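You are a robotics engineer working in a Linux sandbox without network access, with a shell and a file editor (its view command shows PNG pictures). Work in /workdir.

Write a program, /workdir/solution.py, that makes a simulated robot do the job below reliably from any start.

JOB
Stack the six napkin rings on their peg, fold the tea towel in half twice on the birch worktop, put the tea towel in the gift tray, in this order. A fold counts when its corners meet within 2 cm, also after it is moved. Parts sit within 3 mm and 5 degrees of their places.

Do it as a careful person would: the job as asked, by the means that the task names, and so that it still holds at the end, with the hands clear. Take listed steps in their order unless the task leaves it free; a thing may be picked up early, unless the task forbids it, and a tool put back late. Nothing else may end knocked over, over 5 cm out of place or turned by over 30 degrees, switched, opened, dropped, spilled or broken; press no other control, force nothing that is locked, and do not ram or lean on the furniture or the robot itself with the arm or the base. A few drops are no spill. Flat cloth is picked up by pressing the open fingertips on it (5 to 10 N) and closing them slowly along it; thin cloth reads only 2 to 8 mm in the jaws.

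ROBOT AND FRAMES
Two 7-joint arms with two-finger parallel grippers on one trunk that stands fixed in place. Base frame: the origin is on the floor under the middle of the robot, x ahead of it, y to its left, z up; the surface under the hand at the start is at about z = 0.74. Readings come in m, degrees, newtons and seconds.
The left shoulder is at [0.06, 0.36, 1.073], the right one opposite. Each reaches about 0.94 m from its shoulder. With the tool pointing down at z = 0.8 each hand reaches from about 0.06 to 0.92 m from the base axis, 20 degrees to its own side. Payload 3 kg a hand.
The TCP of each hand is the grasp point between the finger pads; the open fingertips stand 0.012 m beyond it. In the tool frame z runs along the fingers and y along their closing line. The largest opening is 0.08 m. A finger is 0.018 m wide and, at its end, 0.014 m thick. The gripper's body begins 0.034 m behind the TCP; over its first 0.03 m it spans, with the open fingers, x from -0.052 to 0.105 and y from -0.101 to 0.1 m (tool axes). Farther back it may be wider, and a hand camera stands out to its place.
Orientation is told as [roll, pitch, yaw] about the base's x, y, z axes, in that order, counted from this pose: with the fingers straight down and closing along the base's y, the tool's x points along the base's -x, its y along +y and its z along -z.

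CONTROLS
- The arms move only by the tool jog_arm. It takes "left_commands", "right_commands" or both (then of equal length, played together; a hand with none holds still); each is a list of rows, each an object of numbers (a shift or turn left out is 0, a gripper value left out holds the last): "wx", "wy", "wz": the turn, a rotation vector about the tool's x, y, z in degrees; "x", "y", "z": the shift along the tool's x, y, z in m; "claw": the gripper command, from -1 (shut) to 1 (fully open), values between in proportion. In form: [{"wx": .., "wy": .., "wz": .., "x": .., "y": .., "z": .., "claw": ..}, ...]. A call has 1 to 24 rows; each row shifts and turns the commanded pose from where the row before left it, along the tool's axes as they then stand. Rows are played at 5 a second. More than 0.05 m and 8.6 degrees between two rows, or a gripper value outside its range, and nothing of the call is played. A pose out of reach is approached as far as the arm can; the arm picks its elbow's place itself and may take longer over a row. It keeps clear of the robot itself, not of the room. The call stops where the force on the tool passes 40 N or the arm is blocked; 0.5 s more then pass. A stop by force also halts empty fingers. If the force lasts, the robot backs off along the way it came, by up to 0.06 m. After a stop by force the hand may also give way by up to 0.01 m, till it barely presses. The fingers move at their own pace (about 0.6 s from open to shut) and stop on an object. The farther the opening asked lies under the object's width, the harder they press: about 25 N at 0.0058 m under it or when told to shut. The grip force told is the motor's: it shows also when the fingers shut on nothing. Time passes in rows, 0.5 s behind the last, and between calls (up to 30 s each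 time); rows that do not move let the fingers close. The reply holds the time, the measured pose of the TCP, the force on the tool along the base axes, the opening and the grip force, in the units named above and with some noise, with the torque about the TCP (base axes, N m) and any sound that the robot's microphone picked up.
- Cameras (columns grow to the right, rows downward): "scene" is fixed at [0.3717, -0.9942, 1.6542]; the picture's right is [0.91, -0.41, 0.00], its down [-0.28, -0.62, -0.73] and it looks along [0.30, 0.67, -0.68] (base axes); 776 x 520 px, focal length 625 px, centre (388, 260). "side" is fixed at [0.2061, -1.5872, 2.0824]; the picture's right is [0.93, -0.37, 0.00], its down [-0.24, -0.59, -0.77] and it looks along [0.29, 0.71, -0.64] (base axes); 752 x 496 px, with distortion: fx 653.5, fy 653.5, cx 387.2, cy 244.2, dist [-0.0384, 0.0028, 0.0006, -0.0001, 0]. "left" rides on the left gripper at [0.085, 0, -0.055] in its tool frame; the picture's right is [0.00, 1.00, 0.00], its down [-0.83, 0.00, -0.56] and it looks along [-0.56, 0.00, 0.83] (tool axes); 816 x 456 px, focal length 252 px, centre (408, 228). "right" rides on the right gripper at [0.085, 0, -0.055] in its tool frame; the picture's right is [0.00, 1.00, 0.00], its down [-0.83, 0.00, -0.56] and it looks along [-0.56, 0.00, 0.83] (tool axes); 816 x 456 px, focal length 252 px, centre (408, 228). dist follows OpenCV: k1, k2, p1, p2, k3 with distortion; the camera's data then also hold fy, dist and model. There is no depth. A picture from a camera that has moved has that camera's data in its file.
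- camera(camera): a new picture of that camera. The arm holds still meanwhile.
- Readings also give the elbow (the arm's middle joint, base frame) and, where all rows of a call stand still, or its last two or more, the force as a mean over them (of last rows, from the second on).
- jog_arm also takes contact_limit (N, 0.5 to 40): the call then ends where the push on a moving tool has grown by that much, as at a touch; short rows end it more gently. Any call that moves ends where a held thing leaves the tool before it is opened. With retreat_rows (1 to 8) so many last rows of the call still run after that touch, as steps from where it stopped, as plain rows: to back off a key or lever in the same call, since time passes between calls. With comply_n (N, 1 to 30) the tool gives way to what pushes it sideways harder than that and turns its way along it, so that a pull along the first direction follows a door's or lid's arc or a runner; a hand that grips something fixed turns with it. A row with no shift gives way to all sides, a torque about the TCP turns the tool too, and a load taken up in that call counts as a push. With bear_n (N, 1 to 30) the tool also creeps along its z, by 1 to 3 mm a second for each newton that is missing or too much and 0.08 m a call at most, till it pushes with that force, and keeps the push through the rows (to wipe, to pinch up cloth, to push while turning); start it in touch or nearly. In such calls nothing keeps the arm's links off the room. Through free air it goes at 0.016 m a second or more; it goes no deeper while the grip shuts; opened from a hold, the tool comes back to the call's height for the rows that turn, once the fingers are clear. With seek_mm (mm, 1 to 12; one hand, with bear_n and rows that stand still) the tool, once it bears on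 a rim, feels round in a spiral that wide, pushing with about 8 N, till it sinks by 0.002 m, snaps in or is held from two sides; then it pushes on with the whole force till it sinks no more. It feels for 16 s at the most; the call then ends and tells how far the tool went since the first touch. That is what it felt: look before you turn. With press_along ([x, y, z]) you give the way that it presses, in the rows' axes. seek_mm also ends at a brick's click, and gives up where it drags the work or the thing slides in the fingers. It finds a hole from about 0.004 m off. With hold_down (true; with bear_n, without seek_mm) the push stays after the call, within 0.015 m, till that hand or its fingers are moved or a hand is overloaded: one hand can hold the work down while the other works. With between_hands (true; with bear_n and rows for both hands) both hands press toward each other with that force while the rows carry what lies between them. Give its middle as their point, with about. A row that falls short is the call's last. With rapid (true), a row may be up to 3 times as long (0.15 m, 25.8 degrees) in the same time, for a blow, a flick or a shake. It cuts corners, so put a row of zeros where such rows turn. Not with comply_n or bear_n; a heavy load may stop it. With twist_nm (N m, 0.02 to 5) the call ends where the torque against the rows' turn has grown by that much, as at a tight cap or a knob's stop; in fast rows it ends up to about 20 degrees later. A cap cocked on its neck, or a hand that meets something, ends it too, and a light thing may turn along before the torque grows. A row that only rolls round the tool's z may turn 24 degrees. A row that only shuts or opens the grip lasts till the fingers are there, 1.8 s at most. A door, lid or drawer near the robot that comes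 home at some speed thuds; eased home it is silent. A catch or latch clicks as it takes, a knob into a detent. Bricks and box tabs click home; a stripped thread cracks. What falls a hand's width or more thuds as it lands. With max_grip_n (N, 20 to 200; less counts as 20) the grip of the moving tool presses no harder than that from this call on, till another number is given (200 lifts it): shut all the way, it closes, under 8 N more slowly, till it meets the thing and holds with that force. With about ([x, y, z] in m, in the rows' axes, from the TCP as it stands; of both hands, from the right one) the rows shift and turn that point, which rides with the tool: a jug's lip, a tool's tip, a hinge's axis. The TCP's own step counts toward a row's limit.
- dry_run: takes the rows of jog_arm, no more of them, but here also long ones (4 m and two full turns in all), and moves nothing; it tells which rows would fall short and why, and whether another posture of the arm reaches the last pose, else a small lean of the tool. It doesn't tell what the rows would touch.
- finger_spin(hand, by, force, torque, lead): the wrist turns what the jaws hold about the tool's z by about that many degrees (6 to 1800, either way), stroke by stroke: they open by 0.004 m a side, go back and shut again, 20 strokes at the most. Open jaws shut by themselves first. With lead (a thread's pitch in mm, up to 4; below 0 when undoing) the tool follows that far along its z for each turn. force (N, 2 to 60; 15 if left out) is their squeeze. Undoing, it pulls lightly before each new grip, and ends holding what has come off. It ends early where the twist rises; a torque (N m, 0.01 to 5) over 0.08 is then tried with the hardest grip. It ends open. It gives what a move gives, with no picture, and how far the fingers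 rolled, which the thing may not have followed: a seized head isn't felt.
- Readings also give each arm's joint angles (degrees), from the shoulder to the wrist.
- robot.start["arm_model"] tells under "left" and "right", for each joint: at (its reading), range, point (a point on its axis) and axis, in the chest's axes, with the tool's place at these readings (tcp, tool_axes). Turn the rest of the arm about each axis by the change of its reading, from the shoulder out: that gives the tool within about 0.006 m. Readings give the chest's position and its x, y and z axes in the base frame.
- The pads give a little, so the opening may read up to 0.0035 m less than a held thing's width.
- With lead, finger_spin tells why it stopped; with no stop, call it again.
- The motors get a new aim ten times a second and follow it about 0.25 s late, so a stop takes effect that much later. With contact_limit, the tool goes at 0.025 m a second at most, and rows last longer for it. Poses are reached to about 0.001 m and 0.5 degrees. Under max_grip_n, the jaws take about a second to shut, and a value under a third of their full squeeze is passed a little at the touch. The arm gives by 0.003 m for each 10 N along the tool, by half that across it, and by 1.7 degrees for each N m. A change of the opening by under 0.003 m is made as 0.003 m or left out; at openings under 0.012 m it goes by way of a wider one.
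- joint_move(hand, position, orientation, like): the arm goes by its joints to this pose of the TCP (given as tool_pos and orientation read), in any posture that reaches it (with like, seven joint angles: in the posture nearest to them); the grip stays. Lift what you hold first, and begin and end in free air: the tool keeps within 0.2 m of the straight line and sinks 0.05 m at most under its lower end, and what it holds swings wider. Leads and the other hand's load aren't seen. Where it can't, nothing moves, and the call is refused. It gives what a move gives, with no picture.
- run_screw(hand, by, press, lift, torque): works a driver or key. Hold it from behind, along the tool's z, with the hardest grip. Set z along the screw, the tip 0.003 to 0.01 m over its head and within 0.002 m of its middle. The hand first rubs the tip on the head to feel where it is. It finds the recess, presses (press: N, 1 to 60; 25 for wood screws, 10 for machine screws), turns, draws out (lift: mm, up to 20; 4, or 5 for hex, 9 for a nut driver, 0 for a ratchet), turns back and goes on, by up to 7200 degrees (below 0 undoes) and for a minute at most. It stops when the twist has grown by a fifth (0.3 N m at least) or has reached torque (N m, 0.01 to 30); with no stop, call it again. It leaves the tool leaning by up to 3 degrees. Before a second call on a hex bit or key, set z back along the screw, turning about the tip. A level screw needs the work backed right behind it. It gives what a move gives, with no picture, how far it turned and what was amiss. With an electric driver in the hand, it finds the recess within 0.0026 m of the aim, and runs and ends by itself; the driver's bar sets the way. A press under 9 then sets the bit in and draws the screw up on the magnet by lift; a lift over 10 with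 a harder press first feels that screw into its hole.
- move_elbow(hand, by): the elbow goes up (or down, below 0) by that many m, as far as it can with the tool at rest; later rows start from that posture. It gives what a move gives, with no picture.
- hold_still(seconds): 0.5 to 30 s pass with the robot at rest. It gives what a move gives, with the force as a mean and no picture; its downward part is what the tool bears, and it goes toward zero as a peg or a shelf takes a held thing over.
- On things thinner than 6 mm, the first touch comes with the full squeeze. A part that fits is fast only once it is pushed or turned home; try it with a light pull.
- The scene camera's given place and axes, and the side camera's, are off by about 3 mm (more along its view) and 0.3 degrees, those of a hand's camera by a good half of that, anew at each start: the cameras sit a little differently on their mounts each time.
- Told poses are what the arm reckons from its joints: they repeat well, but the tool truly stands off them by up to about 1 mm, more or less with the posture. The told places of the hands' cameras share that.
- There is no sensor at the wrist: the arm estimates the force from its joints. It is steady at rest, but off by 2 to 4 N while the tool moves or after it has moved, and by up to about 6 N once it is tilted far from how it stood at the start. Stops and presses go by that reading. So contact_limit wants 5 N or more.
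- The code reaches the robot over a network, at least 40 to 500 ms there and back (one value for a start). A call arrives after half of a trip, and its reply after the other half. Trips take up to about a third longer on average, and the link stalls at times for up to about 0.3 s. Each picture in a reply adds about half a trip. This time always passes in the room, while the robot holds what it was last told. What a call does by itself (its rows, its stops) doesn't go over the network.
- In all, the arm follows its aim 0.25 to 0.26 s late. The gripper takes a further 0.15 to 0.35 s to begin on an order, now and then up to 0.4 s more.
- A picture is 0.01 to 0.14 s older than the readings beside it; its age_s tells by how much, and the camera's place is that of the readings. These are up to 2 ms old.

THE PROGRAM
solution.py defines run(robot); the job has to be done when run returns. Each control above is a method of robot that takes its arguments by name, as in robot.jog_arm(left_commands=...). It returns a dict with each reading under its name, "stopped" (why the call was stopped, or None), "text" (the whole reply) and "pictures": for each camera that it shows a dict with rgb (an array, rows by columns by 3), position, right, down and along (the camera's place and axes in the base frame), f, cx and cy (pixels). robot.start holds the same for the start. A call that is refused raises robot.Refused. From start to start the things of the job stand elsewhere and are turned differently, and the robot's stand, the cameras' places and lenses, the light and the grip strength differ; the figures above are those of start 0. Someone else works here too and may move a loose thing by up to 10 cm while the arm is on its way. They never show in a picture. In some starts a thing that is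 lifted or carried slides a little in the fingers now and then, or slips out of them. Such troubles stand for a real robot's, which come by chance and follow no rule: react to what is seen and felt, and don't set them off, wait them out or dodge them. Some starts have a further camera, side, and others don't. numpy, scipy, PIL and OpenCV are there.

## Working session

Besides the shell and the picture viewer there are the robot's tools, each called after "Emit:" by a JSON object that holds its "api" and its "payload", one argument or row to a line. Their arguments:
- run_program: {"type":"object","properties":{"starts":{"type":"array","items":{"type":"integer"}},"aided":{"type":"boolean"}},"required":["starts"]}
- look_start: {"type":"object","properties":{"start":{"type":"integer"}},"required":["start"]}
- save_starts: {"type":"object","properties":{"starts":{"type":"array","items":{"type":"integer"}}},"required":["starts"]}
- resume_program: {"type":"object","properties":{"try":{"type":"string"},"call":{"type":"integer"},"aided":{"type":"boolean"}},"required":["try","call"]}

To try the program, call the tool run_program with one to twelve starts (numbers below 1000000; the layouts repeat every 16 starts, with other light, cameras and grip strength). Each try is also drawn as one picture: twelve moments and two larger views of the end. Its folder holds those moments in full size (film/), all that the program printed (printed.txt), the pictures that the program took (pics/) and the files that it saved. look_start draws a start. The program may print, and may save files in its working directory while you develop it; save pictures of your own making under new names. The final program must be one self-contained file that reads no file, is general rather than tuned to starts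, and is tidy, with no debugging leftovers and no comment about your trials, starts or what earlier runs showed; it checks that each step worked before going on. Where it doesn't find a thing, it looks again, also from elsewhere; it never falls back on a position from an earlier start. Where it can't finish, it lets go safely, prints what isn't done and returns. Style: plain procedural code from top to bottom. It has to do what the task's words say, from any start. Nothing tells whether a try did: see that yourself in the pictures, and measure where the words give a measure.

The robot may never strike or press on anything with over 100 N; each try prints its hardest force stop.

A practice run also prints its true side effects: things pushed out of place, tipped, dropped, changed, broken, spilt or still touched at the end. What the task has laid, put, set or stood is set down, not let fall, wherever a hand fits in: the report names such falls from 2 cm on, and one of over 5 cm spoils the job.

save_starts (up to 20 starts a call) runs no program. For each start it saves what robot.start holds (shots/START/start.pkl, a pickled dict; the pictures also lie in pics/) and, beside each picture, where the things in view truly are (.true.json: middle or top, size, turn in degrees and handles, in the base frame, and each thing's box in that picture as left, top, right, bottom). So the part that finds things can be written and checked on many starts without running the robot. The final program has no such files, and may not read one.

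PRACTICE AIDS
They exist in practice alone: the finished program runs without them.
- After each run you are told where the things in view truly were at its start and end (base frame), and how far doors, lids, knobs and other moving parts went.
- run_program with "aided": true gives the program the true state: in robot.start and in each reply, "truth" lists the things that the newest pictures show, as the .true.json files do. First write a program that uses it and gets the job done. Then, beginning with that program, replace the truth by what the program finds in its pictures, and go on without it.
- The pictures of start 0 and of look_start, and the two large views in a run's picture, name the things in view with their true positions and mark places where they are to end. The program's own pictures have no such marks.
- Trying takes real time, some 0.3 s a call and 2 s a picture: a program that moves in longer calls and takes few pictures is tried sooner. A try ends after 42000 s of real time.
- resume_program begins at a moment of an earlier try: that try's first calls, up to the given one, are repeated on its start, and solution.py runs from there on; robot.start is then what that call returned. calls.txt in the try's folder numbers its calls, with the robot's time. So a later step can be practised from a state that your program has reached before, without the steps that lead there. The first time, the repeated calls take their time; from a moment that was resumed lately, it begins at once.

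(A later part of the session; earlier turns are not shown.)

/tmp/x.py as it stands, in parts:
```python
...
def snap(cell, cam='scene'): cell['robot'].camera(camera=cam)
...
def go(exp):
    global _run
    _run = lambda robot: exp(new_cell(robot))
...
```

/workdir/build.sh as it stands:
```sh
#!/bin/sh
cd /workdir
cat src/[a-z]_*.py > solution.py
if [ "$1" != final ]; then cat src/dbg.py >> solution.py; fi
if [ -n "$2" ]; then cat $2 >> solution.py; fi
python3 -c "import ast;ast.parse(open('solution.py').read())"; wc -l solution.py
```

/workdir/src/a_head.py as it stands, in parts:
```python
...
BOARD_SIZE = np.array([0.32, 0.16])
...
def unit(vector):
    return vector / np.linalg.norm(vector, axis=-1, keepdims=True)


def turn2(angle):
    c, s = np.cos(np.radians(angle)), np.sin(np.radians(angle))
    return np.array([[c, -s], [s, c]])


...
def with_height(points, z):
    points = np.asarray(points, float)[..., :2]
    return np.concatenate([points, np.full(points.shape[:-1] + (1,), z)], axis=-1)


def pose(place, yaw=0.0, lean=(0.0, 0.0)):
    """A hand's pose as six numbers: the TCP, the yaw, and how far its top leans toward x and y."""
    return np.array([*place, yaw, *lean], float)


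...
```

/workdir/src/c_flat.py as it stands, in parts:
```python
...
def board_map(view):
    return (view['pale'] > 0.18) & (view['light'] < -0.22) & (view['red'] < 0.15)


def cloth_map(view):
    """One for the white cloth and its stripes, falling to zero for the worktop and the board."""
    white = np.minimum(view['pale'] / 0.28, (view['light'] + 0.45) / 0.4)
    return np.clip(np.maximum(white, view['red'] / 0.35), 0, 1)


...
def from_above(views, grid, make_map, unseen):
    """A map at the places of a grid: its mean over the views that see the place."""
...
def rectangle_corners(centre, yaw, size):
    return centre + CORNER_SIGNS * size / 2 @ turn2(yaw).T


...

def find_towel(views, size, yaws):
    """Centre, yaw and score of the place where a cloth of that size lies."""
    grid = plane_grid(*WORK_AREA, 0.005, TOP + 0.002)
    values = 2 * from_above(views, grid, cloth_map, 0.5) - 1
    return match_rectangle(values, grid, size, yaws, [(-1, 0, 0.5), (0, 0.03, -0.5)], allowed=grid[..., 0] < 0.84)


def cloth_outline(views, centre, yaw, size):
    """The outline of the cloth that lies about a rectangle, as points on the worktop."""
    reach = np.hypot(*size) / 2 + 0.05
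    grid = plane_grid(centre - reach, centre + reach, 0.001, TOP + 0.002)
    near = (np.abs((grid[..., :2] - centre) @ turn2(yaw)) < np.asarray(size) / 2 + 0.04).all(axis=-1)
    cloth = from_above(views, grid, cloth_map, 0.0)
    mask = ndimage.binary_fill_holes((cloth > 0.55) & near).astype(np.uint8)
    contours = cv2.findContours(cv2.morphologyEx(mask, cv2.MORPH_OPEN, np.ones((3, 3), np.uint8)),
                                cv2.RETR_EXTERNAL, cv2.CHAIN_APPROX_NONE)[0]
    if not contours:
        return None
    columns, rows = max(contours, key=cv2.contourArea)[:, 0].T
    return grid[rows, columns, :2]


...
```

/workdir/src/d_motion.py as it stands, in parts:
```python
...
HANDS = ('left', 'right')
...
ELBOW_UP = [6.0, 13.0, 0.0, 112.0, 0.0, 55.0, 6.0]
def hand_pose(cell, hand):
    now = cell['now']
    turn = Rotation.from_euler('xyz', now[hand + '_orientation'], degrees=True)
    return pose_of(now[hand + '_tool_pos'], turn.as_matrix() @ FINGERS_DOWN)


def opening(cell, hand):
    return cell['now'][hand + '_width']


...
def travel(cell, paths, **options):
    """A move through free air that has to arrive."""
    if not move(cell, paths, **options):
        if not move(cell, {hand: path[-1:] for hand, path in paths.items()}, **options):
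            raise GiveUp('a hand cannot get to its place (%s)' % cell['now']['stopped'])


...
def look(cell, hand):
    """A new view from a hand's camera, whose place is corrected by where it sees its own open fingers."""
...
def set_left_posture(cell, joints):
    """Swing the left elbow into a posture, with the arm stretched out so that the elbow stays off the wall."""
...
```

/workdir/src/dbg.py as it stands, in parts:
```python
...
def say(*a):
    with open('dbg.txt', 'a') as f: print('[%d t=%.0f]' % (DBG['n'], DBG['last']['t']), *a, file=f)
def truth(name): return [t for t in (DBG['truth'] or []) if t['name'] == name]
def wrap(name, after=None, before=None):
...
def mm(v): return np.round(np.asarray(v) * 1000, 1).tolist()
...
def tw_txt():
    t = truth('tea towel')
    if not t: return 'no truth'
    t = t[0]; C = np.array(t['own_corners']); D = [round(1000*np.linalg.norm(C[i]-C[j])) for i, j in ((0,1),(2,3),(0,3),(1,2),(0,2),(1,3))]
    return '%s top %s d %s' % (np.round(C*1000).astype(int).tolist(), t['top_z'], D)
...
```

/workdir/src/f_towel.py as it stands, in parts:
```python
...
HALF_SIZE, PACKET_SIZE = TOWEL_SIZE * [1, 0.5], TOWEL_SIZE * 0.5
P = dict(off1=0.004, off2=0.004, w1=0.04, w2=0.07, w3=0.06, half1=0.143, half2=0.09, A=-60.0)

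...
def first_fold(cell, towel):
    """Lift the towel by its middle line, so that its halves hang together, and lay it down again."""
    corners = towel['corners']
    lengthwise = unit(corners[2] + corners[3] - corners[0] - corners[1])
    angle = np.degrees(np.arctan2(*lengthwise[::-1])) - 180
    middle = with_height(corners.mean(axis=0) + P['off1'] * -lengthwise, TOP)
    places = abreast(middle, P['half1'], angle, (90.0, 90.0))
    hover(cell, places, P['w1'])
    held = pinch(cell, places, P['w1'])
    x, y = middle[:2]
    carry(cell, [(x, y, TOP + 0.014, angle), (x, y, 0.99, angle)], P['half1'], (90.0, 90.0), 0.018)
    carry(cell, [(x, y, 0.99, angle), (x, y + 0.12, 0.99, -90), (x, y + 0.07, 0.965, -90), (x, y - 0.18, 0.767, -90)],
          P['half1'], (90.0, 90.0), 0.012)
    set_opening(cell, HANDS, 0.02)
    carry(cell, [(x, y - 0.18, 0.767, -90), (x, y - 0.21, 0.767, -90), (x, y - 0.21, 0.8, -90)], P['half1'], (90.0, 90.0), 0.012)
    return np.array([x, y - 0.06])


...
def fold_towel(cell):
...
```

View /workdir/view/a.png

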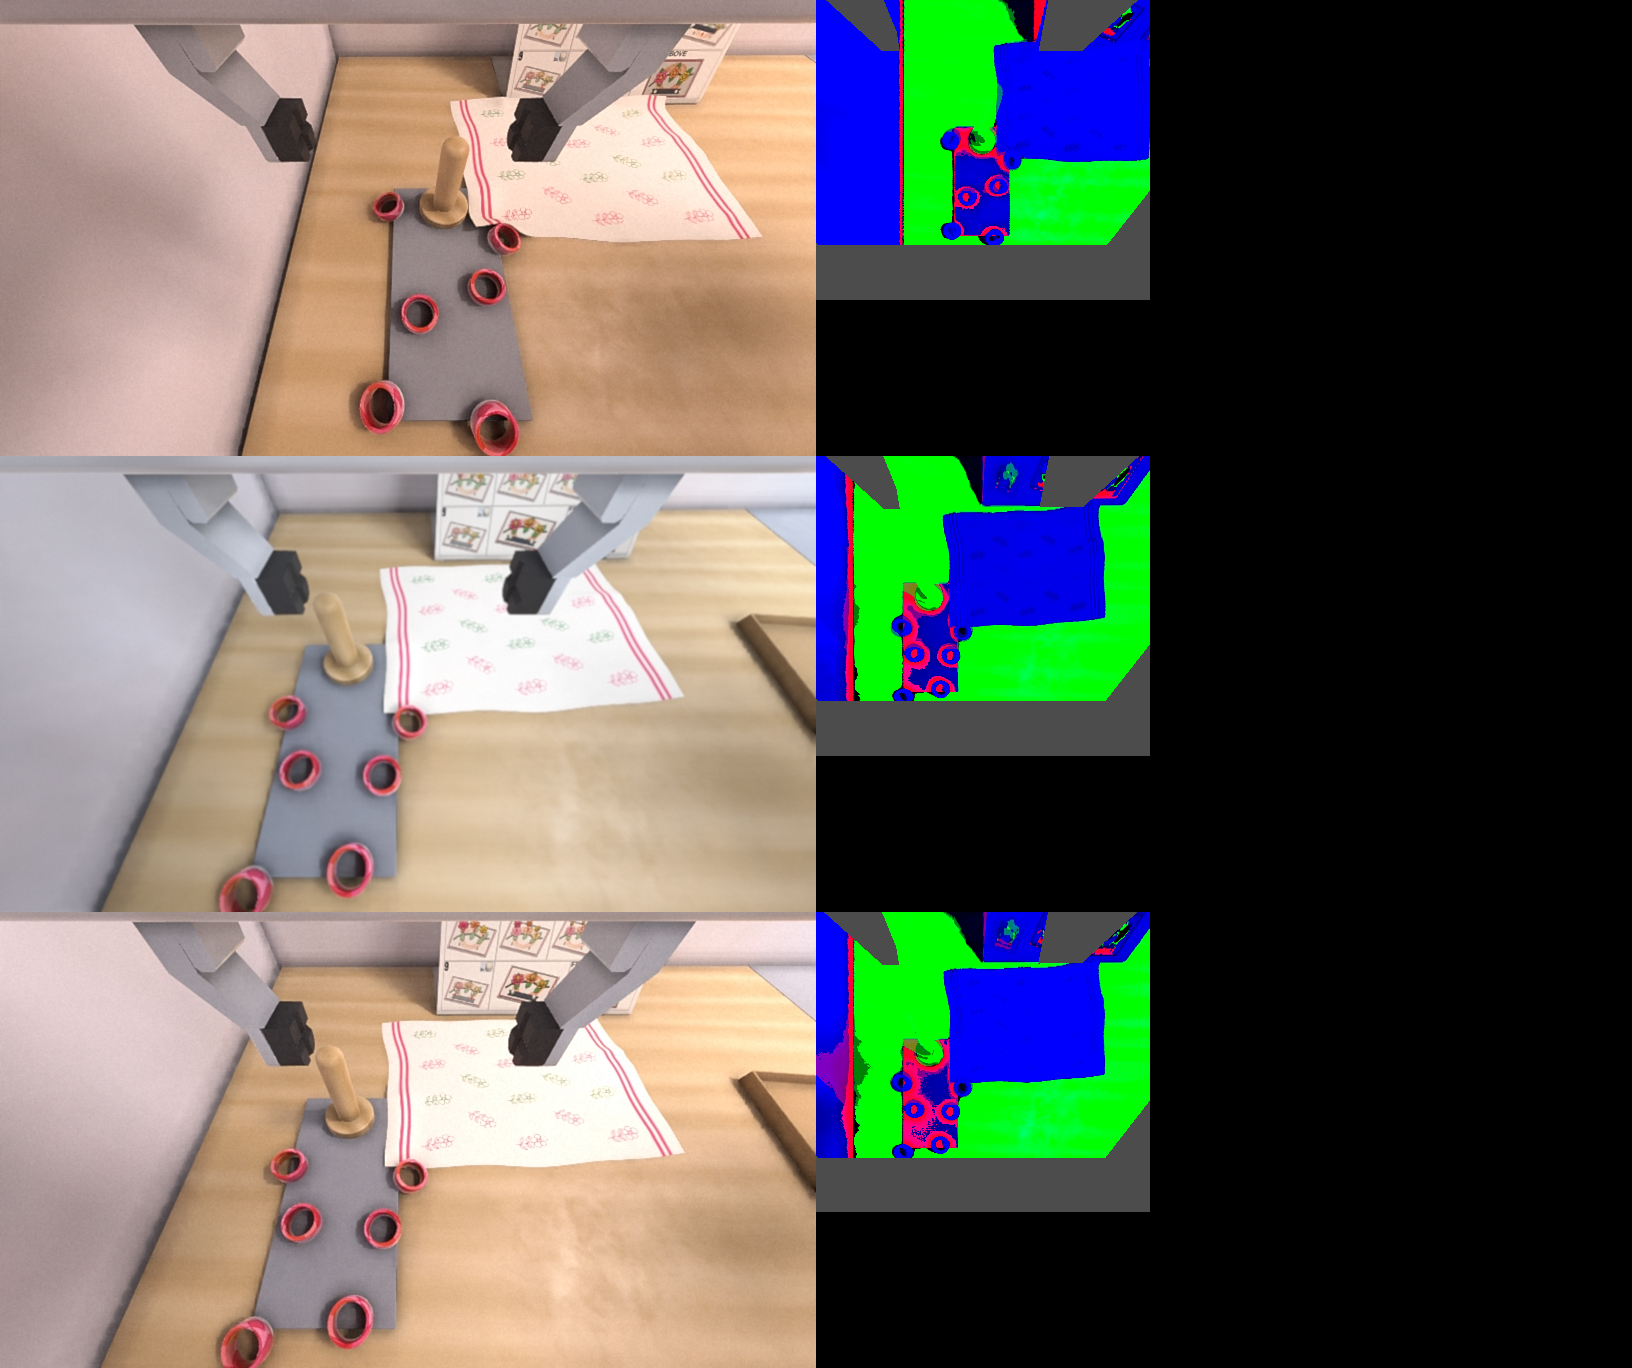

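```bash
cd /workdir && python3 - <<'E'
s=open('src/c_flat.py').read()
s=s.replace("(view['pale'] > 0.18) & (view['light'] < -0.22) & (view['red'] < 0.15)","(view['pale'] > 0.2) & (view['light'] < 0.0) & (view['red'] < 0.15)")
s=s.replace('''    """One for the white cloth and its stripes, falling to zero for the worktop and the board."""
    white = np.minimum(view['pale'] / 0.28, (view['light'] + 0.45) / 0.4)
    return np.clip(np.maximum(white, view['red'] / 0.35), 0, 1)
''','''    """One for the white cloth and its stripes, falling to zero for the worktop."""
    return np.clip(np.maximum(view['pale'] / 0.28, view['red'] / 0.35), 0, 1)
''')
s=s.replace('''def find_towel(views, size, yaws):''','''def inside(points, corners, margin):
    """Which points lie within a margin of a convex outline, whose corners run anticlockwise."""
    sides = unit(np.roll(corners, -1, axis=0) - corners)
    inward = sides[:, ::-1] * [-1, 1]
    return (points[..., :2] @ inward.T - (corners * inward).sum(axis=1) > -margin).all(axis=-1)


def cloth_from_above(views, grid, board, unseen):
    """The cloth map without the board, which is as pale as the cloth but darker."""
    return from_above(views, grid, cloth_map, unseen) * (1 - inside(grid, board, 0.02) * from_above(views, grid, board_map, 0.0))


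def find_towel(views, board, size, yaws):''')
s=s.replace("2 * from_above(views, grid, cloth_map, 0.5) - 1","2 * cloth_from_above(views, grid, board, 0.5) - 1")
s=s.replace("def cloth_outline(views, centre, yaw, size):","def cloth_outline(views, board, centre, yaw, size):")
s=s.replace("""    near = (np.abs((grid[..., :2] - centre) @ turn2(yaw)) < np.asarray(size) / 2 + 0.04).all(axis=-1)
    cloth = from_above(views, grid, cloth_map, 0.0)""","""    near = inside(grid, rectangle_corners(centre, yaw, size), 0.04)
    cloth = cloth_from_above(views, grid, board, 0.0)""")
open('src/c_flat.py','w').write(s)
s=open('src/f_towel.py').read()
s=s.replace("find_towel(views, size, yaws)","find_towel(views, cell['board'], size, yaws)").replace("cloth_outline(views, centre","cloth_outline(views, cell['board'], centre")
s=s.replace("P['off1'] * -lengthwise","P['off1'] * lengthwise").replace("off1=0.004, off2=0.004","off1=0.002, off2=0.0")
open('src/f_towel.py','w').write(s)
E
cat >> exp/h.py <<'E'
def stage(cell, tag):
    """the true corners in the frame of the two hands: across the crease, along it (from the left hand), height"""
    snap(cell); t = truth('tea towel')
    if not t: say(tag, None); return
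    C = np.array(t[0]['own_corners']); L, R = hand_pose(cell, 'left')[:3], hand_pose(cell, 'right')[:3]
    u = unit((L - R)[:2]); v = np.array([u[1], -u[0]])
    D = [round(1000*np.linalg.norm(C[i]-C[j])) for i, j in ((0,1),(2,3),(0,3),(1,2),(0,2),(1,3))]
    say('  ', tag, 'across', np.round((C[:, :2] - L[:2]) @ v * 1000).astype(int).tolist(), 'along', np.round((C[:, :2] - L[:2]) @ u * 1000).astype(int).tolist(), 'z', np.round(C[:, 2] * 1000 - 740).astype(int).tolist(), 'd', D, 'w', mm([opening(cell, h) for h in HANDS]))
def trace():
    wrap('press', lambda r, cell, places, force: force > 5 and len(places) == 2 and stage(cell, 'press'))
    wrap('pinch', lambda r, cell, places, w: len(places) == 2 and stage(cell, 'pinch'))
    wrap('carry', lambda r, cell, *a, **k: stage(cell, 'carry'))
def known(cell):
    snap(cell); t = [t for t in truth('gift tray') if 'top' in t][0]; b = truth('ring board')[0]['centre']; w = truth('birch worktop')[0]['top']
    cell['tray'] = np.array(t['top'][:2]), t['yaw'] + 90; cell['board'] = rectangle_corners(np.array(b[:2]), 0, BOARD_SIZE); cell['edges'] = w[0] - .39, w[1] + .59
import os
START = int(os.getcwd().split('start')[-1]) if 'start' in os.getcwd() else 0
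E
cat > exp/x4.py <<'E'
def exp(cell):
    known(cell); trace()
    k = (START // 16) % 6
    P.update([dict(), dict(half2=.075), dict(w2=.06), dict(half2=.075, w2=.06), dict(w2=.08), dict(half2=.075, w2=.05)][k]); say(P)
    set_left_posture(cell, ELBOW_UP)
    fold_towel(cell)
    travel(cell, {'right': [pose(with_height(cell['tray'][0] - [.05, 0], 1.05))]}, width=.08); look(cell, 'right'); say('end', tw_txt())
go(exp)
E
cat exp/h.py exp/x4.py > /tmp/x.py; ./build.sh dbg /tmp/x.py
```

```text
1122 solution.py
```

Emit:
{"api": "run_program", "payload": {
  "starts": [106,122,138,154,170,186,110,126,142,158,174,190],
  "aided": true
}}

```text
start 106: the program ran to its end; ended at 149 s after 74 calls; force stops 0; side effects: none; picture: runs/020_start106/film.png
truly, at the start (base frame, m): napkin ring middle [0.302, 0.423, 0.758], turned 164.0 degrees; napkin ring middle [0.28, 0.531, 0.754], turned 173.0 degrees; napkin ring middle [0.397, 0.393, 0.758], turned -40.0 degrees; napkin ring middle [0.404, 0.497, 0.758], turned -60.0 degrees; napkin ring middle [0.469, 0.359, 0.754], turned -175.0 degrees; napkin ring middle [0.483, 0.531, 0.758], turned 170.0 degrees; tea towel middle [0.664, 0.173, 0.741], its own corners [[0.82, 0.418, 0.741], [0.484, 0.395, 0.752], [0.512, -0.063, 0.741], [0.845, -0.041, 0.747]], 100% lying open; birch worktop top [0.648, 0.09, 0.74], turned -90.0 degrees; gift tray top [0.5, -0.344, 0.744], turned -96.0 degrees; ring board middle [0.453, 0.455, 0.744], turned -90.0 degrees; wooden peg middle [0.57, 0.455, 0.818], turned -90.0 degrees
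truly, at the end (base frame, m): napkin ring middle [0.302, 0.423, 0.758], turned 164.0 degrees; napkin ring middle [0.28, 0.531, 0.754], turned 173.0 degrees; napkin ring middle [0.397, 0.393, 0.758], turned -40.0 degrees; napkin ring middle [0.404, 0.497, 0.758], turned -60.0 degrees; napkin ring middle [0.469, 0.359, 0.754], turned -174.0 degrees; napkin ring middle [0.483, 0.531, 0.758], turned 170.0 degrees; tea towel middle [0.496, -0.364, 0.752], its own corners [[0.625, -0.326, 0.745], [0.62, -0.306, 0.747], [0.612, -0.294, 0.746], [0.608, -0.302, 0.745]], 25% lying open; birch worktop top [0.648, 0.09, 0.74], turned -90.0 degrees; gift tray top [0.5, -0.344, 0.744], turned -96.0 degrees; gift tray middle [0.5, -0.344, 0.752], turned -96.0 degrees; wooden peg middle [0.57, 0.455, 0.818], turned -90.0 degrees; ring board middle [0.453, 0.455, 0.744], turned -90.0 degrees
truly, parts that move: pink box inner wall turns from 90 (shut) to 0 (open) degrees: 0 at the start, 0 to 0 on the way, 0 at the end; pink box wall top turns from 90 (shut) to 0 (open) degrees: -0 at the start, -0 to -0 on the way, -0 at the end; pink box right front ear turns from 90 (shut) to 0 (open) degrees: -0 at the start, -0 to -0 on the way, -0 at the end

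start 122: the program ran to its end; ended at 157 s after 74 calls; force stops 0; side effects: none; picture: runs/020_start122/film.png
truly, at the start (base frame, m): napkin ring middle [0.302, 0.423, 0.758], turned 164.0 degrees; napkin ring middle [0.28, 0.531, 0.754], turned 173.0 degrees; napkin ring middle [0.397, 0.393, 0.758], turned -40.0 degrees; napkin ring middle [0.404, 0.497, 0.758], turned -60.0 degrees; napkin ring middle [0.469, 0.359, 0.754], turned -175.0 degrees; napkin ring middle [0.483, 0.531, 0.758], turned 170.0 degrees; tea towel middle [0.664, 0.173, 0.741], its own corners [[0.82, 0.418, 0.741], [0.484, 0.395, 0.752], [0.512, -0.063, 0.741], [0.845, -0.041, 0.747]], 100% lying open; birch worktop top [0.648, 0.09, 0.74], turned -90.0 degrees; gift tray top [0.5, -0.344, 0.744], turned -96.0 degrees; wooden peg middle [0.57, 0.455, 0.818], turned -90.0 degrees; ring board middle [0.453, 0.455, 0.744], turned -90.0 degrees
truly, at the end (base frame, m): napkin ring middle [0.302, 0.423, 0.758], turned 164.0 degrees; napkin ring middle [0.28, 0.531, 0.754], turned 173.0 degrees; napkin ring middle [0.397, 0.393, 0.758], turned -40.0 degrees; napkin ring middle [0.404, 0.497, 0.758], turned -60.0 degrees; napkin ring middle [0.469, 0.359, 0.754], turned -174.0 degrees; napkin ring middle [0.483, 0.531, 0.758], turned 170.0 degrees; tea towel middle [0.493, -0.36, 0.752], its own corners [[0.599, -0.31, 0.745], [0.61, -0.295, 0.745], [0.6, -0.28, 0.745], [0.584, -0.281, 0.745]], 25% lying open; birch worktop top [0.648, 0.09, 0.74], turned -90.0 degrees; gift tray top [0.5, -0.344, 0.744], turned -96.0 degrees; gift tray middle [0.5, -0.344, 0.752], turned -96.0 degrees; wooden peg middle [0.57, 0.455, 0.818], turned -90.0 degrees; ring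 board middle [0.453, 0.455, 0.744], turned -90.0 degrees
truly, parts that move: pink box inner wall turns from 90 (shut) to 0 (open) degrees: 0 at the start, 0 to 0 on the way, 0 at the end; pink box wall top turns from 90 (shut) to 0 (open) degrees: -0 at the start, -0 to -0 on the way, -0 at the end; pink box right front ear turns from 90 (shut) to 0 (open) degrees: -0 at the start, -0 to -0 on the way, -0 at the end

start 138: the program ran to its end; ended at 179 s after 74 calls; force stops 0; side effects: none; picture: runs/020_start138/film.png
truly, at the start (base frame, m): napkin ring middle [0.302, 0.423, 0.758], turned 164.0 degrees; napkin ring middle [0.28, 0.53, 0.754], turned 173.0 degrees; napkin ring middle [0.397, 0.393, 0.758], turned -40.0 degrees; napkin ring middle [0.404, 0.497, 0.758], turned -60.0 degrees; napkin ring middle [0.469, 0.359, 0.754], turned -175.0 degrees; napkin ring middle [0.483, 0.531, 0.758], turned 170.0 degrees; tea towel middle [0.664, 0.173, 0.741], its own corners [[0.82, 0.418, 0.741], [0.485, 0.395, 0.752], [0.512, -0.063, 0.741], [0.845, -0.042, 0.747]], 100% lying open; birch worktop top [0.648, 0.09, 0.74], turned -90.0 degrees; gift tray top [0.5, -0.345, 0.744], turned -96.0 degrees; wooden peg middle [0.57, 0.455, 0.818], turned -90.0 degrees; ring board middle [0.453, 0.455, 0.744], turned -90.0 degrees
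truly, at the end (base frame, m): napkin ring middle [0.302, 0.423, 0.758], turned 164.0 degrees; napkin ring middle [0.28, 0.53, 0.754], turned 173.0 degrees; napkin ring middle [0.397, 0.393, 0.758], turned -40.0 degrees; napkin ring middle [0.404, 0.497, 0.758], turned -60.0 degrees; napkin ring middle [0.469, 0.359, 0.754], turned -174.0 degrees; napkin ring middle [0.483, 0.531, 0.758], turned 170.0 degrees; tea towel middle [0.497, -0.346, 0.754], its own corners [[0.62, -0.257, 0.745], [0.601, -0.284, 0.747], [0.591, -0.273, 0.746], [0.581, -0.286, 0.746]], 24% lying open; birch worktop top [0.648, 0.09, 0.74], turned -90.0 degrees; gift tray top [0.5, -0.345, 0.744], turned -96.0 degrees; gift tray middle [0.5, -0.345, 0.752], turned -96.0 degrees; wooden peg middle [0.57, 0.455, 0.818], turned -90.0 degrees; ring board middle [0.453, 0.455, 0.744], turned -90.0 degrees
truly, parts that move: pink box inner wall turns from 90 (shut) to 0 (open) degrees: 0 at the start, 0 to 0 on the way, 0 at the end; pink box wall top turns from 90 (shut) to 0 (open) degrees: -0 at the start, -0 to -0 on the way, -0 at the end; pink box right front ear turns from 90 (shut) to 0 (open) degrees: -0 at the start, -0 to -0 on the way, -0 at the end

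start 154: the program ran to its end; ended at 156 s after 74 calls; force stops 0; side effects: none; picture: runs/020_start154/film.png
truly, at the start (base frame, m): napkin ring middle [0.302, 0.423, 0.758], turned 164.0 degrees; napkin ring middle [0.28, 0.53, 0.754], turned 173.0 degrees; napkin ring middle [0.397, 0.393, 0.758], turned -40.0 degrees; napkin ring middle [0.404, 0.497, 0.758], turned -60.0 degrees; napkin ring middle [0.469, 0.359, 0.754], turned -175.0 degrees; napkin ring middle [0.483, 0.531, 0.758], turned 170.0 degrees; tea towel middle [0.664, 0.173, 0.741], its own corners [[0.82, 0.418, 0.741], [0.485, 0.395, 0.752], [0.512, -0.063, 0.741], [0.845, -0.042, 0.747]], 100% lying open; birch worktop top [0.648, 0.09, 0.74], turned -90.0 degrees; gift tray top [0.5, -0.345, 0.744], turned -96.0 degrees; wooden peg middle [0.57, 0.455, 0.818], turned -90.0 degrees; ring board middle [0.453, 0.455, 0.744], turned -90.0 degrees; gift tray middle [0.5, -0.345, 0.752], turned -96.0 degrees
truly, at the end (base frame, m): napkin ring middle [0.302, 0.423, 0.758], turned 164.0 degrees; napkin ring middle [0.28, 0.53, 0.754], turned 173.0 degrees; napkin ring middle [0.397, 0.393, 0.758], turned -40.0 degrees; napkin ring middle [0.404, 0.497, 0.758], turned -60.0 degrees; napkin ring middle [0.469, 0.359, 0.754], turned -174.0 degrees; napkin ring middle [0.483, 0.531, 0.758], turned 170.0 degrees; tea towel middle [0.492, -0.329, 0.752], its own corners [[0.628, -0.292, 0.745], [0.627, -0.312, 0.745], [0.55, -0.193, 0.762], [0.548, -0.207, 0.761]], 32% lying open; birch worktop top [0.648, 0.09, 0.74], turned -90.0 degrees; gift tray top [0.5, -0.345, 0.744], turned -96.0 degrees; gift tray middle [0.5, -0.345, 0.752], turned -96.0 degrees;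 wooden peg middle [0.57, 0.455, 0.818], turned -90.0 degrees; ring board middle [0.453, 0.455, 0.744], turned -90.0 degrees
truly, parts that move: pink box inner wall turns from 90 (shut) to 0 (open) degrees: 0 at the start, 0 to 0 on the way, 0 at the end; pink box wall top turns from 90 (shut) to 0 (open) degrees: -0 at the start, -0 to -0 on the way, -0 at the end; pink box right front ear turns from 90 (shut) to 0 (open) degrees: -0 at the start, -0 to -0 on the way, -0 at the end

start 170: the program ran to its end; ended at 134 s after 74 calls; force stops 0; side effects: none; picture: runs/020_start170/film.png
truly, at the start (base frame, m): napkin ring middle [0.302, 0.423, 0.758], turned 164.0 degrees; napkin ring middle [0.28, 0.53, 0.754], turned 173.0 degrees; napkin ring middle [0.397, 0.393, 0.758], turned -40.0 degrees; napkin ring middle [0.404, 0.497, 0.758], turned -60.0 degrees; napkin ring middle [0.469, 0.359, 0.754], turned -175.0 degrees; napkin ring middle [0.483, 0.531, 0.758], turned 170.0 degrees; tea towel middle [0.664, 0.173, 0.741], its own corners [[0.82, 0.418, 0.741], [0.485, 0.395, 0.752], [0.512, -0.063, 0.741], [0.845, -0.042, 0.747]], 100% lying open; birch worktop top [0.648, 0.09, 0.74], turned -90.0 degrees; gift tray top [0.5, -0.345, 0.744], turned -96.0 degrees; wooden peg middle [0.57, 0.455, 0.818], turned -90.0 degrees; ring board middle [0.453, 0.455, 0.744], turned -90.0 degrees
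truly, at the end (base frame, m): napkin ring middle [0.302, 0.423, 0.758], turned 164.0 degrees; napkin ring middle [0.28, 0.53, 0.754], turned 173.0 degrees; napkin ring middle [0.397, 0.393, 0.758], turned -40.0 degrees; napkin ring middle [0.404, 0.497, 0.758], turned -60.0 degrees; napkin ring middle [0.469, 0.359, 0.754], turned -174.0 degrees; napkin ring middle [0.483, 0.531, 0.758], turned 170.0 degrees; tea towel middle [0.501, -0.354, 0.75], its own corners [[0.63, -0.306, 0.745], [0.624, -0.293, 0.748], [0.614, -0.272, 0.745], [0.61, -0.293, 0.746]], 27% lying open; birch worktop top [0.648, 0.09, 0.74], turned -90.0 degrees; gift tray top [0.5, -0.345, 0.744], turned -96.0 degrees; gift tray middle [0.5, -0.345, 0.752], turned -96.0 degrees; wooden peg middle [0.57, 0.455, 0.818], turned -90.0 degrees; ring board middle [0.453, 0.455, 0.744], turned -90.0 degrees
truly, parts that move: pink box inner wall turns from 90 (shut) to 0 (open) degrees: 0 at the start, 0 to 0 on the way, 0 at the end; pink box wall top turns from 90 (shut) to 0 (open) degrees: -0 at the start, -0 to -0 on the way, -0 at the end; pink box right front ear turns from 90 (shut) to 0 (open) degrees: -0 at the start, -0 to -0 on the way, -0 at the end

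start 186: the program ran to its end; ended at 158 s after 74 calls; force stops 0; side effects: none; picture: runs/020_start186/film.png
truly, at the start (base frame, m): napkin ring middle [0.302, 0.423, 0.758], turned 164.0 degrees; napkin ring middle [0.28, 0.531, 0.754], turned 173.0 degrees; napkin ring middle [0.397, 0.393, 0.758], turned -40.0 degrees; napkin ring middle [0.404, 0.497, 0.758], turned -60.0 degrees; napkin ring middle [0.469, 0.359, 0.754], turned -175.0 degrees; napkin ring middle [0.483, 0.531, 0.758], turned 170.0 degrees; tea towel middle [0.664, 0.173, 0.741], its own corners [[0.82, 0.418, 0.741], [0.484, 0.395, 0.752], [0.512, -0.063, 0.741], [0.845, -0.041, 0.747]], 100% lying open; birch worktop top [0.648, 0.09, 0.74], turned -90.0 degrees; gift tray top [0.5, -0.344, 0.744], turned -96.0 degrees; wooden peg middle [0.57, 0.455, 0.818], turned -90.0 degrees; ring board middle [0.453, 0.455, 0.744], turned -90.0 degrees
truly, at the end (base frame, m): napkin ring middle [0.302, 0.423, 0.758], turned 164.0 degrees; napkin ring middle [0.28, 0.531, 0.754], turned 173.0 degrees; napkin ring middle [0.397, 0.393, 0.758], turned -40.0 degrees; napkin ring middle [0.404, 0.497, 0.758], turned -60.0 degrees; napkin ring middle [0.469, 0.359, 0.754], turned -174.0 degrees; napkin ring middle [0.483, 0.531, 0.758], turned 170.0 degrees; tea towel middle [0.493, -0.356, 0.752], its own corners [[0.614, -0.293, 0.745], [0.613, -0.297, 0.747], [0.6, -0.279, 0.746], [0.58, -0.278, 0.746]], 24% lying open; birch worktop top [0.648, 0.09, 0.74], turned -90.0 degrees; gift tray top [0.5, -0.344, 0.744], turned -96.0 degrees; gift tray middle [0.5, -0.344, 0.752], turned -96.0 degrees; wooden peg middle [0.57, 0.455, 0.818], turned -90.0 degrees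; ring board middle [0.453, 0.455, 0.744], turned -90.0 degrees
truly, parts that move: pink box inner wall turns from 90 (shut) to 0 (open) degrees: 0 at the start, 0 to 0 on the way, 0 at the end; pink box wall top turns from 90 (shut) to 0 (open) degrees: -0 at the start, -0 to -0 on the way, -0 at the end; pink box right front ear turns from 90 (shut) to 0 (open) degrees: -0 at the start, -0 to -0 on the way, -0 at the end

start 110: the program ran to its end; ended at 73 s after 45 calls; force stops 0; side effects: none; picture: runs/020_start110/film.png
truly, at the start (base frame, m): napkin ring middle [0.381, 0.271, 0.755], turned 112.0 degrees; napkin ring middle [0.426, 0.347, 0.758], turned 160.0 degrees; napkin ring middle [0.469, 0.216, 0.755], turned 92.0 degrees; napkin ring middle [0.504, 0.347, 0.758], turned -60.0 degrees; napkin ring middle [0.581, 0.263, 0.759], turned 9.0 degrees; napkin ring middle [0.582, 0.347, 0.758], turned 80.0 degrees; tea towel middle [0.667, 0.009, 0.741], its own corners [[0.864, 0.223, 0.741], [0.53, 0.259, 0.75], [0.476, -0.197, 0.741], [0.81, -0.235, 0.741]], 100% lying open; birch worktop top [0.748, -0.06, 0.74], turned -90.0 degrees; gift tray top [0.567, -0.487, 0.744], turned -85.0 degrees; wooden peg middle [0.67, 0.305, 0.818], turned -90.0 degrees; ring board middle [0.553, 0.305, 0.744], turned -90.0 degrees; gift tray middle [0.567, -0.487, 0.752], turned -85.0 degrees
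truly, at the end (base frame, m): napkin ring middle [0.381, 0.271, 0.755], turned 112.0 degrees; napkin ring middle [0.426, 0.347, 0.758], turned 160.0 degrees; napkin ring middle [0.469, 0.216, 0.755], turned 92.0 degrees; napkin ring middle [0.504, 0.347, 0.758], turned -60.0 degrees; napkin ring middle [0.582, 0.262, 0.758], turned 10.0 degrees; napkin ring middle [0.582, 0.347, 0.758], turned 80.0 degrees; tea towel middle [0.535, -0.093, 0.742], its own corners [[0.714, 0.012, 0.743], [0.377, 0.031, 0.741], [0.375, 0.022, 0.741], [0.711, 0.004, 0.741]], 52% lying open; birch worktop top [0.748, -0.06, 0.74], turned -90.0 degrees; gift tray top [0.567, -0.487, 0.744], turned -85.0 degrees; card leaflet middle [1.042, -0.06, 0.873], turned -90.0 degrees; gift tray middle [0.567, -0.487, 0.752], turned -85.0 degrees
= see_towel(cell, first_fold(cell, towel), HALF_SIZE, range(-45, 46, 3))
  File "solution.py", line 1032, in g
    r = f(*a, **k)
  File "solution.py", line 845, in see_towel
    views = look_down(cell, near)
  File "solution.py", line 838, in look_down
    travel(cell, {hand: [parted[hand], goal[hand]] for hand in HANDS}, width=0.08)
    ~~~~~~^^^^^^^^^^^^^^^^^^^^^^^^^^^^^^^^^^^^^^^^^^^^^^^^^^^^^^^^^^^^^^^^^^^^^^^^
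  File "solution.py", line 546, in travel
    raise GiveUp('a hand cannot get to its place (%s)' % cell['now']['stopped'])
<run_path>.GiveUp: a hand cannot get to its place (None)

start 126: the program ran to its end; ended at 63 s after 45 calls; force stops 0; side effects: none; picture: runs/020_start126/film.png
truly, at the start (base frame, m): napkin ring middle [0.381, 0.271, 0.755], turned 112.0 degrees; napkin ring middle [0.426, 0.347, 0.758], turned 160.0 degrees; napkin ring middle [0.469, 0.216, 0.755], turned 92.0 degrees; napkin ring middle [0.504, 0.347, 0.758], turned -60.0 degrees; napkin ring middle [0.581, 0.263, 0.759], turned 9.0 degrees; napkin ring middle [0.582, 0.347, 0.758], turned 80.0 degrees; tea towel middle [0.667, 0.009, 0.741], its own corners [[0.864, 0.223, 0.741], [0.53, 0.259, 0.75], [0.476, -0.197, 0.741], [0.81, -0.235, 0.741]], 100% lying open; birch worktop top [0.748, -0.06, 0.74], turned -90.0 degrees; gift tray top [0.567, -0.487, 0.744], turned -85.0 degrees; wooden peg middle [0.67, 0.305, 0.818], turned -90.0 degrees; ring board middle [0.553, 0.305, 0.744], turned -90.0 degrees; gift tray middle [0.567, -0.487, 0.752], turned -85.0 degrees
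truly, at the end (base frame, m): napkin ring middle [0.381, 0.271, 0.755], turned 112.0 degrees; napkin ring middle [0.426, 0.347, 0.758], turned 160.0 degrees; napkin ring middle [0.469, 0.216, 0.755], turned 92.0 degrees; napkin ring middle [0.504, 0.347, 0.758], turned -60.0 degrees; napkin ring middle [0.582, 0.262, 0.758], turned 10.0 degrees; napkin ring middle [0.582, 0.347, 0.758], turned 80.0 degrees; tea towel middle [0.546, -0.097, 0.742], its own corners [[0.72, 0.017, 0.743], [0.383, 0.02, 0.741], [0.38, 0.01, 0.741], [0.714, 0.01, 0.741]], 52% lying open; birch worktop top [0.748, -0.06, 0.74], turned -90.0 degrees; gift tray top [0.567, -0.487, 0.744], turned -85.0 degrees; card leaflet middle [1.042, -0.06, 0.873], turned -90.0 degrees; gift tray middle [0.567, -0.487, 0.752], turned -85.0 degrees
= see_towel(cell, first_fold(cell, towel), HALF_SIZE, range(-45, 46, 3))
  File "solution.py", line 1032, in g
    r = f(*a, **k)
  File "solution.py", line 845, in see_towel
    views = look_down(cell, near)
  File "solution.py", line 838, in look_down
    travel(cell, {hand: [parted[hand], goal[hand]] for hand in HANDS}, width=0.08)
    ~~~~~~^^^^^^^^^^^^^^^^^^^^^^^^^^^^^^^^^^^^^^^^^^^^^^^^^^^^^^^^^^^^^^^^^^^^^^^^
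  File "solution.py", line 546, in travel
    raise GiveUp('a hand cannot get to its place (%s)' % cell['now']['stopped'])
<run_path>.GiveUp: a hand cannot get to its place (None)

start 142: the program ran to its end; ended at 158 s after 76 calls; force stops 0; side effects: none; picture: runs/020_start142/film.png
truly, at the start (base frame, m): napkin ring middle [0.381, 0.271, 0.755], turned 112.0 degrees; napkin ring middle [0.426, 0.347, 0.758], turned 160.0 degrees; napkin ring middle [0.469, 0.216, 0.755], turned 92.0 degrees; napkin ring middle [0.504, 0.347, 0.758], turned -60.0 degrees; napkin ring middle [0.581, 0.263, 0.759], turned 9.0 degrees; napkin ring middle [0.582, 0.347, 0.758], turned 80.0 degrees; tea towel middle [0.667, 0.009, 0.741], its own corners [[0.864, 0.223, 0.741], [0.53, 0.259, 0.75], [0.476, -0.197, 0.741], [0.81, -0.235, 0.741]], 100% lying open; birch worktop top [0.748, -0.06, 0.74], turned -90.0 degrees; gift tray top [0.567, -0.487, 0.744], turned -85.0 degrees; wooden peg middle [0.67, 0.305, 0.818], turned -90.0 degrees; ring board middle [0.553, 0.305, 0.744], turned -90.0 degrees
truly, at the end (base frame, m): napkin ring middle [0.381, 0.271, 0.755], turned 112.0 degrees; napkin ring middle [0.426, 0.347, 0.758], turned 160.0 degrees; napkin ring middle [0.469, 0.216, 0.755], turned 92.0 degrees; napkin ring middle [0.504, 0.347, 0.758], turned -60.0 degrees; napkin ring middle [0.582, 0.262, 0.758], turned 10.0 degrees; napkin ring middle [0.582, 0.347, 0.758], turned 80.0 degrees; tea towel middle [0.539, -0.087, 0.744], its own corners [[0.607, 0.031, 0.741], [0.596, 0.041, 0.743], [0.575, 0.044, 0.741], [0.591, 0.035, 0.742]], 28% lying open; birch worktop top [0.748, -0.06, 0.74], turned -90.0 degrees; gift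 tray top [0.567, -0.487, 0.744], turned -85.0 degrees; wooden peg middle [0.67, 0.305, 0.818], turned -90.0 degrees; gift tray middle [0.567, -0.487, 0.752], turned -85.0 degrees; ring board middle [0.553, 0.305, 0.744], turned -90.0 degrees
truly, parts that move: pink box inner wall turns from 90 (shut) to 0 (open) degrees: 0 at the start, 0 to 0 on the way, 0 at the end; pink box right front ear turns from 90 (shut) to 0 (open) degrees: -0 at the start, -0 to -0 on the way, -0 at the end; pink box wall top turns from 90 (shut) to 0 (open) degrees: -0 at the start, -0 to -0 on the way, -0 at the end

start 158: the program ran to its end; ended at 141 s after 75 calls; force stops 0; side effects: none; picture: runs/020_start158/film.png
truly, at the start (base frame, m): napkin ring middle [0.381, 0.271, 0.755], turned 112.0 degrees; napkin ring middle [0.426, 0.347, 0.758], turned 160.0 degrees; napkin ring middle [0.469, 0.216, 0.755], turned 92.0 degrees; napkin ring middle [0.504, 0.347, 0.758], turned -60.0 degrees; napkin ring middle [0.581, 0.263, 0.759], turned 9.0 degrees; napkin ring middle [0.582, 0.347, 0.758], turned 80.0 degrees; tea towel middle [0.667, 0.009, 0.741], its own corners [[0.865, 0.223, 0.741], [0.53, 0.259, 0.75], [0.476, -0.197, 0.741], [0.81, -0.235, 0.741]], 100% lying open; birch worktop top [0.748, -0.06, 0.74], turned -90.0 degrees; gift tray top [0.567, -0.487, 0.744], turned -85.0 degrees; wooden peg middle [0.67, 0.305, 0.818], turned -90.0 degrees; ring board middle [0.553, 0.305, 0.744], turned -90.0 degrees
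truly, at the end (base frame, m): napkin ring middle [0.381, 0.271, 0.755], turned 112.0 degrees; napkin ring middle [0.426, 0.347, 0.758], turned 160.0 degrees; napkin ring middle [0.469, 0.216, 0.755], turned 92.0 degrees; napkin ring middle [0.504, 0.347, 0.758], turned -60.0 degrees; napkin ring middle [0.582, 0.262, 0.758], turned 10.0 degrees; napkin ring middle [0.582, 0.347, 0.758], turned 80.0 degrees; tea towel middle [0.566, -0.504, 0.752], its own corners [[0.681, -0.441, 0.745], [0.678, -0.425, 0.745], [0.668, -0.413, 0.745], [0.656, -0.418, 0.745]], 25% lying open; birch worktop top [0.748, -0.06, 0.74], turned -90.0 degrees; gift tray top [0.567, -0.487, 0.744], turned -85.0 degrees; wooden peg middle [0.67, 0.305, 0.818], turned -90.0 degrees; gift tray middle [0.567, -0.487, 0.752], turned -85.0 degrees; ring board middle [0.553, 0.305, 0.744], turned -90.0 degrees
truly, parts that move: pink box inner wall turns from 90 (shut) to 0 (open) degrees: 0 at the start, 0 to 0 on the way, 0 at the end; pink box wall top turns from 90 (shut) to 0 (open) degrees: -0 at the start, -0 to -0 on the way, -0 at the end

start 174: the program ran to its end; ended at 158 s after 76 calls; force stops 0; side effects: none; picture: runs/020_start174/film.png
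truly, at the start (base frame, m): napkin ring middle [0.381, 0.271, 0.755], turned 112.0 degrees; napkin ring middle [0.426, 0.347, 0.758], turned 160.0 degrees; napkin ring middle [0.469, 0.216, 0.755], turned 92.0 degrees; napkin ring middle [0.504, 0.347, 0.758], turned -60.0 degrees; napkin ring middle [0.581, 0.263, 0.759], turned 9.0 degrees; napkin ring middle [0.582, 0.347, 0.758], turned 80.0 degrees; tea towel middle [0.667, 0.009, 0.741], its own corners [[0.865, 0.223, 0.741], [0.53, 0.259, 0.75], [0.476, -0.197, 0.741], [0.81, -0.235, 0.741]], 100% lying open; birch worktop top [0.748, -0.06, 0.74], turned -90.0 degrees; gift tray top [0.567, -0.487, 0.744], turned -85.0 degrees; wooden peg middle [0.67, 0.305, 0.818], turned -90.0 degrees; ring board middle [0.553, 0.305, 0.744], turned -90.0 degrees
truly, at the end (base frame, m): napkin ring middle [0.381, 0.271, 0.755], turned 112.0 degrees; napkin ring middle [0.426, 0.347, 0.758], turned 160.0 degrees; napkin ring middle [0.469, 0.216, 0.755], turned 92.0 degrees; napkin ring middle [0.504, 0.347, 0.758], turned -60.0 degrees; napkin ring middle [0.582, 0.262, 0.758], turned 10.0 degrees; napkin ring middle [0.582, 0.347, 0.758], turned 80.0 degrees; tea towel middle [0.566, -0.508, 0.75], its own corners [[0.673, -0.425, 0.745], [0.683, -0.428, 0.745], [0.669, -0.417, 0.746], [0.654, -0.421, 0.746]], 27% lying open; birch worktop top [0.748, -0.06, 0.74], turned -90.0 degrees; gift tray top [0.567, -0.487, 0.744], turned -85.0 degrees; wooden peg middle [0.67, 0.305, 0.818], turned -90.0 degrees; gift tray middle [0.567, -0.487, 0.752], turned -85.0 degrees; ring board middle [0.553, 0.305, 0.744], turned -90.0 degrees
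truly, parts that move: pink box inner wall turns from 90 (shut) to 0 (open) degrees: 0 at the start, 0 to 0 on the way, 0 at the end; pink box right front ear turns from 90 (shut) to 0 (open) degrees: -0 at the start, -0 to -0 on the way, -0 at the end; pink box wall top turns from 90 (shut) to 0 (open) degrees: -0 at the start, -0 to -0 on the way, -0 at the end

start 190: the program ran to its end; ended at 69 s after 43 calls; force stops 0; side effects: none; picture: runs/020_start190/film.png
truly, at the start (base frame, m): napkin ring middle [0.381, 0.271, 0.755], turned 112.0 degrees; napkin ring middle [0.426, 0.347, 0.758], turned 160.0 degrees; napkin ring middle [0.469, 0.216, 0.755], turned 92.0 degrees; napkin ring middle [0.504, 0.347, 0.758], turned -60.0 degrees; napkin ring middle [0.581, 0.263, 0.759], turned 9.0 degrees; napkin ring middle [0.582, 0.347, 0.758], turned 80.0 degrees; tea towel middle [0.667, 0.009, 0.741], its own corners [[0.864, 0.223, 0.741], [0.53, 0.259, 0.75], [0.476, -0.197, 0.741], [0.81, -0.235, 0.741]], 100% lying open; birch worktop top [0.748, -0.06, 0.74], turned -90.0 degrees; gift tray top [0.567, -0.487, 0.744], turned -85.0 degrees; wooden peg middle [0.67, 0.305, 0.818], turned -90.0 degrees; ring board middle [0.553, 0.305, 0.744], turned -90.0 degrees
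truly, at the end (base frame, m): napkin ring middle [0.381, 0.271, 0.755], turned 112.0 degrees; napkin ring middle [0.426, 0.347, 0.758], turned 160.0 degrees; napkin ring middle [0.469, 0.216, 0.755], turned 92.0 degrees; napkin ring middle [0.504, 0.347, 0.758], turned -60.0 degrees; napkin ring middle [0.582, 0.262, 0.758], turned 10.0 degrees; napkin ring middle [0.582, 0.347, 0.758], turned 80.0 degrees; tea towel middle [0.549, -0.088, 0.742], its own corners [[0.722, 0.029, 0.743], [0.384, 0.026, 0.741], [0.38, 0.015, 0.741], [0.717, 0.023, 0.741]], 52% lying open; birch worktop top [0.748, -0.06, 0.74], turned -90.0 degrees; gift tray top [0.567, -0.487, 0.744], turned -85.0 degrees; card leaflet middle [1.042, -0.06, 0.873], turned -90.0 degrees; gift tray middle [0.567, -0.487, 0.752], turned -85.0 degrees
wel = see_towel(cell, first_fold(cell, towel), HALF_SIZE, range(-45, 46, 3))
  File "solution.py", line 1032, in g
    r = f(*a, **k)
  File "solution.py", line 845, in see_towel
    views = look_down(cell, near)
  File "solution.py", line 831, in look_down
    rise(cell, HANDS, TRAVEL_HEIGHT)
    ~~~~^^^^^^^^^^^^^^^^^^^^^^^^^^^^
  File "solution.py", line 579, in rise
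    travel(cell, paths)
    ~~~~~~^^^^^^^^^^^^^
  File "solution.py", line 546, in travel
    raise GiveUp('a hand cannot get to its place (%s)' % cell['now']['stopped'])
<run_path>.GiveUp: a hand cannot get to its place (None)
```

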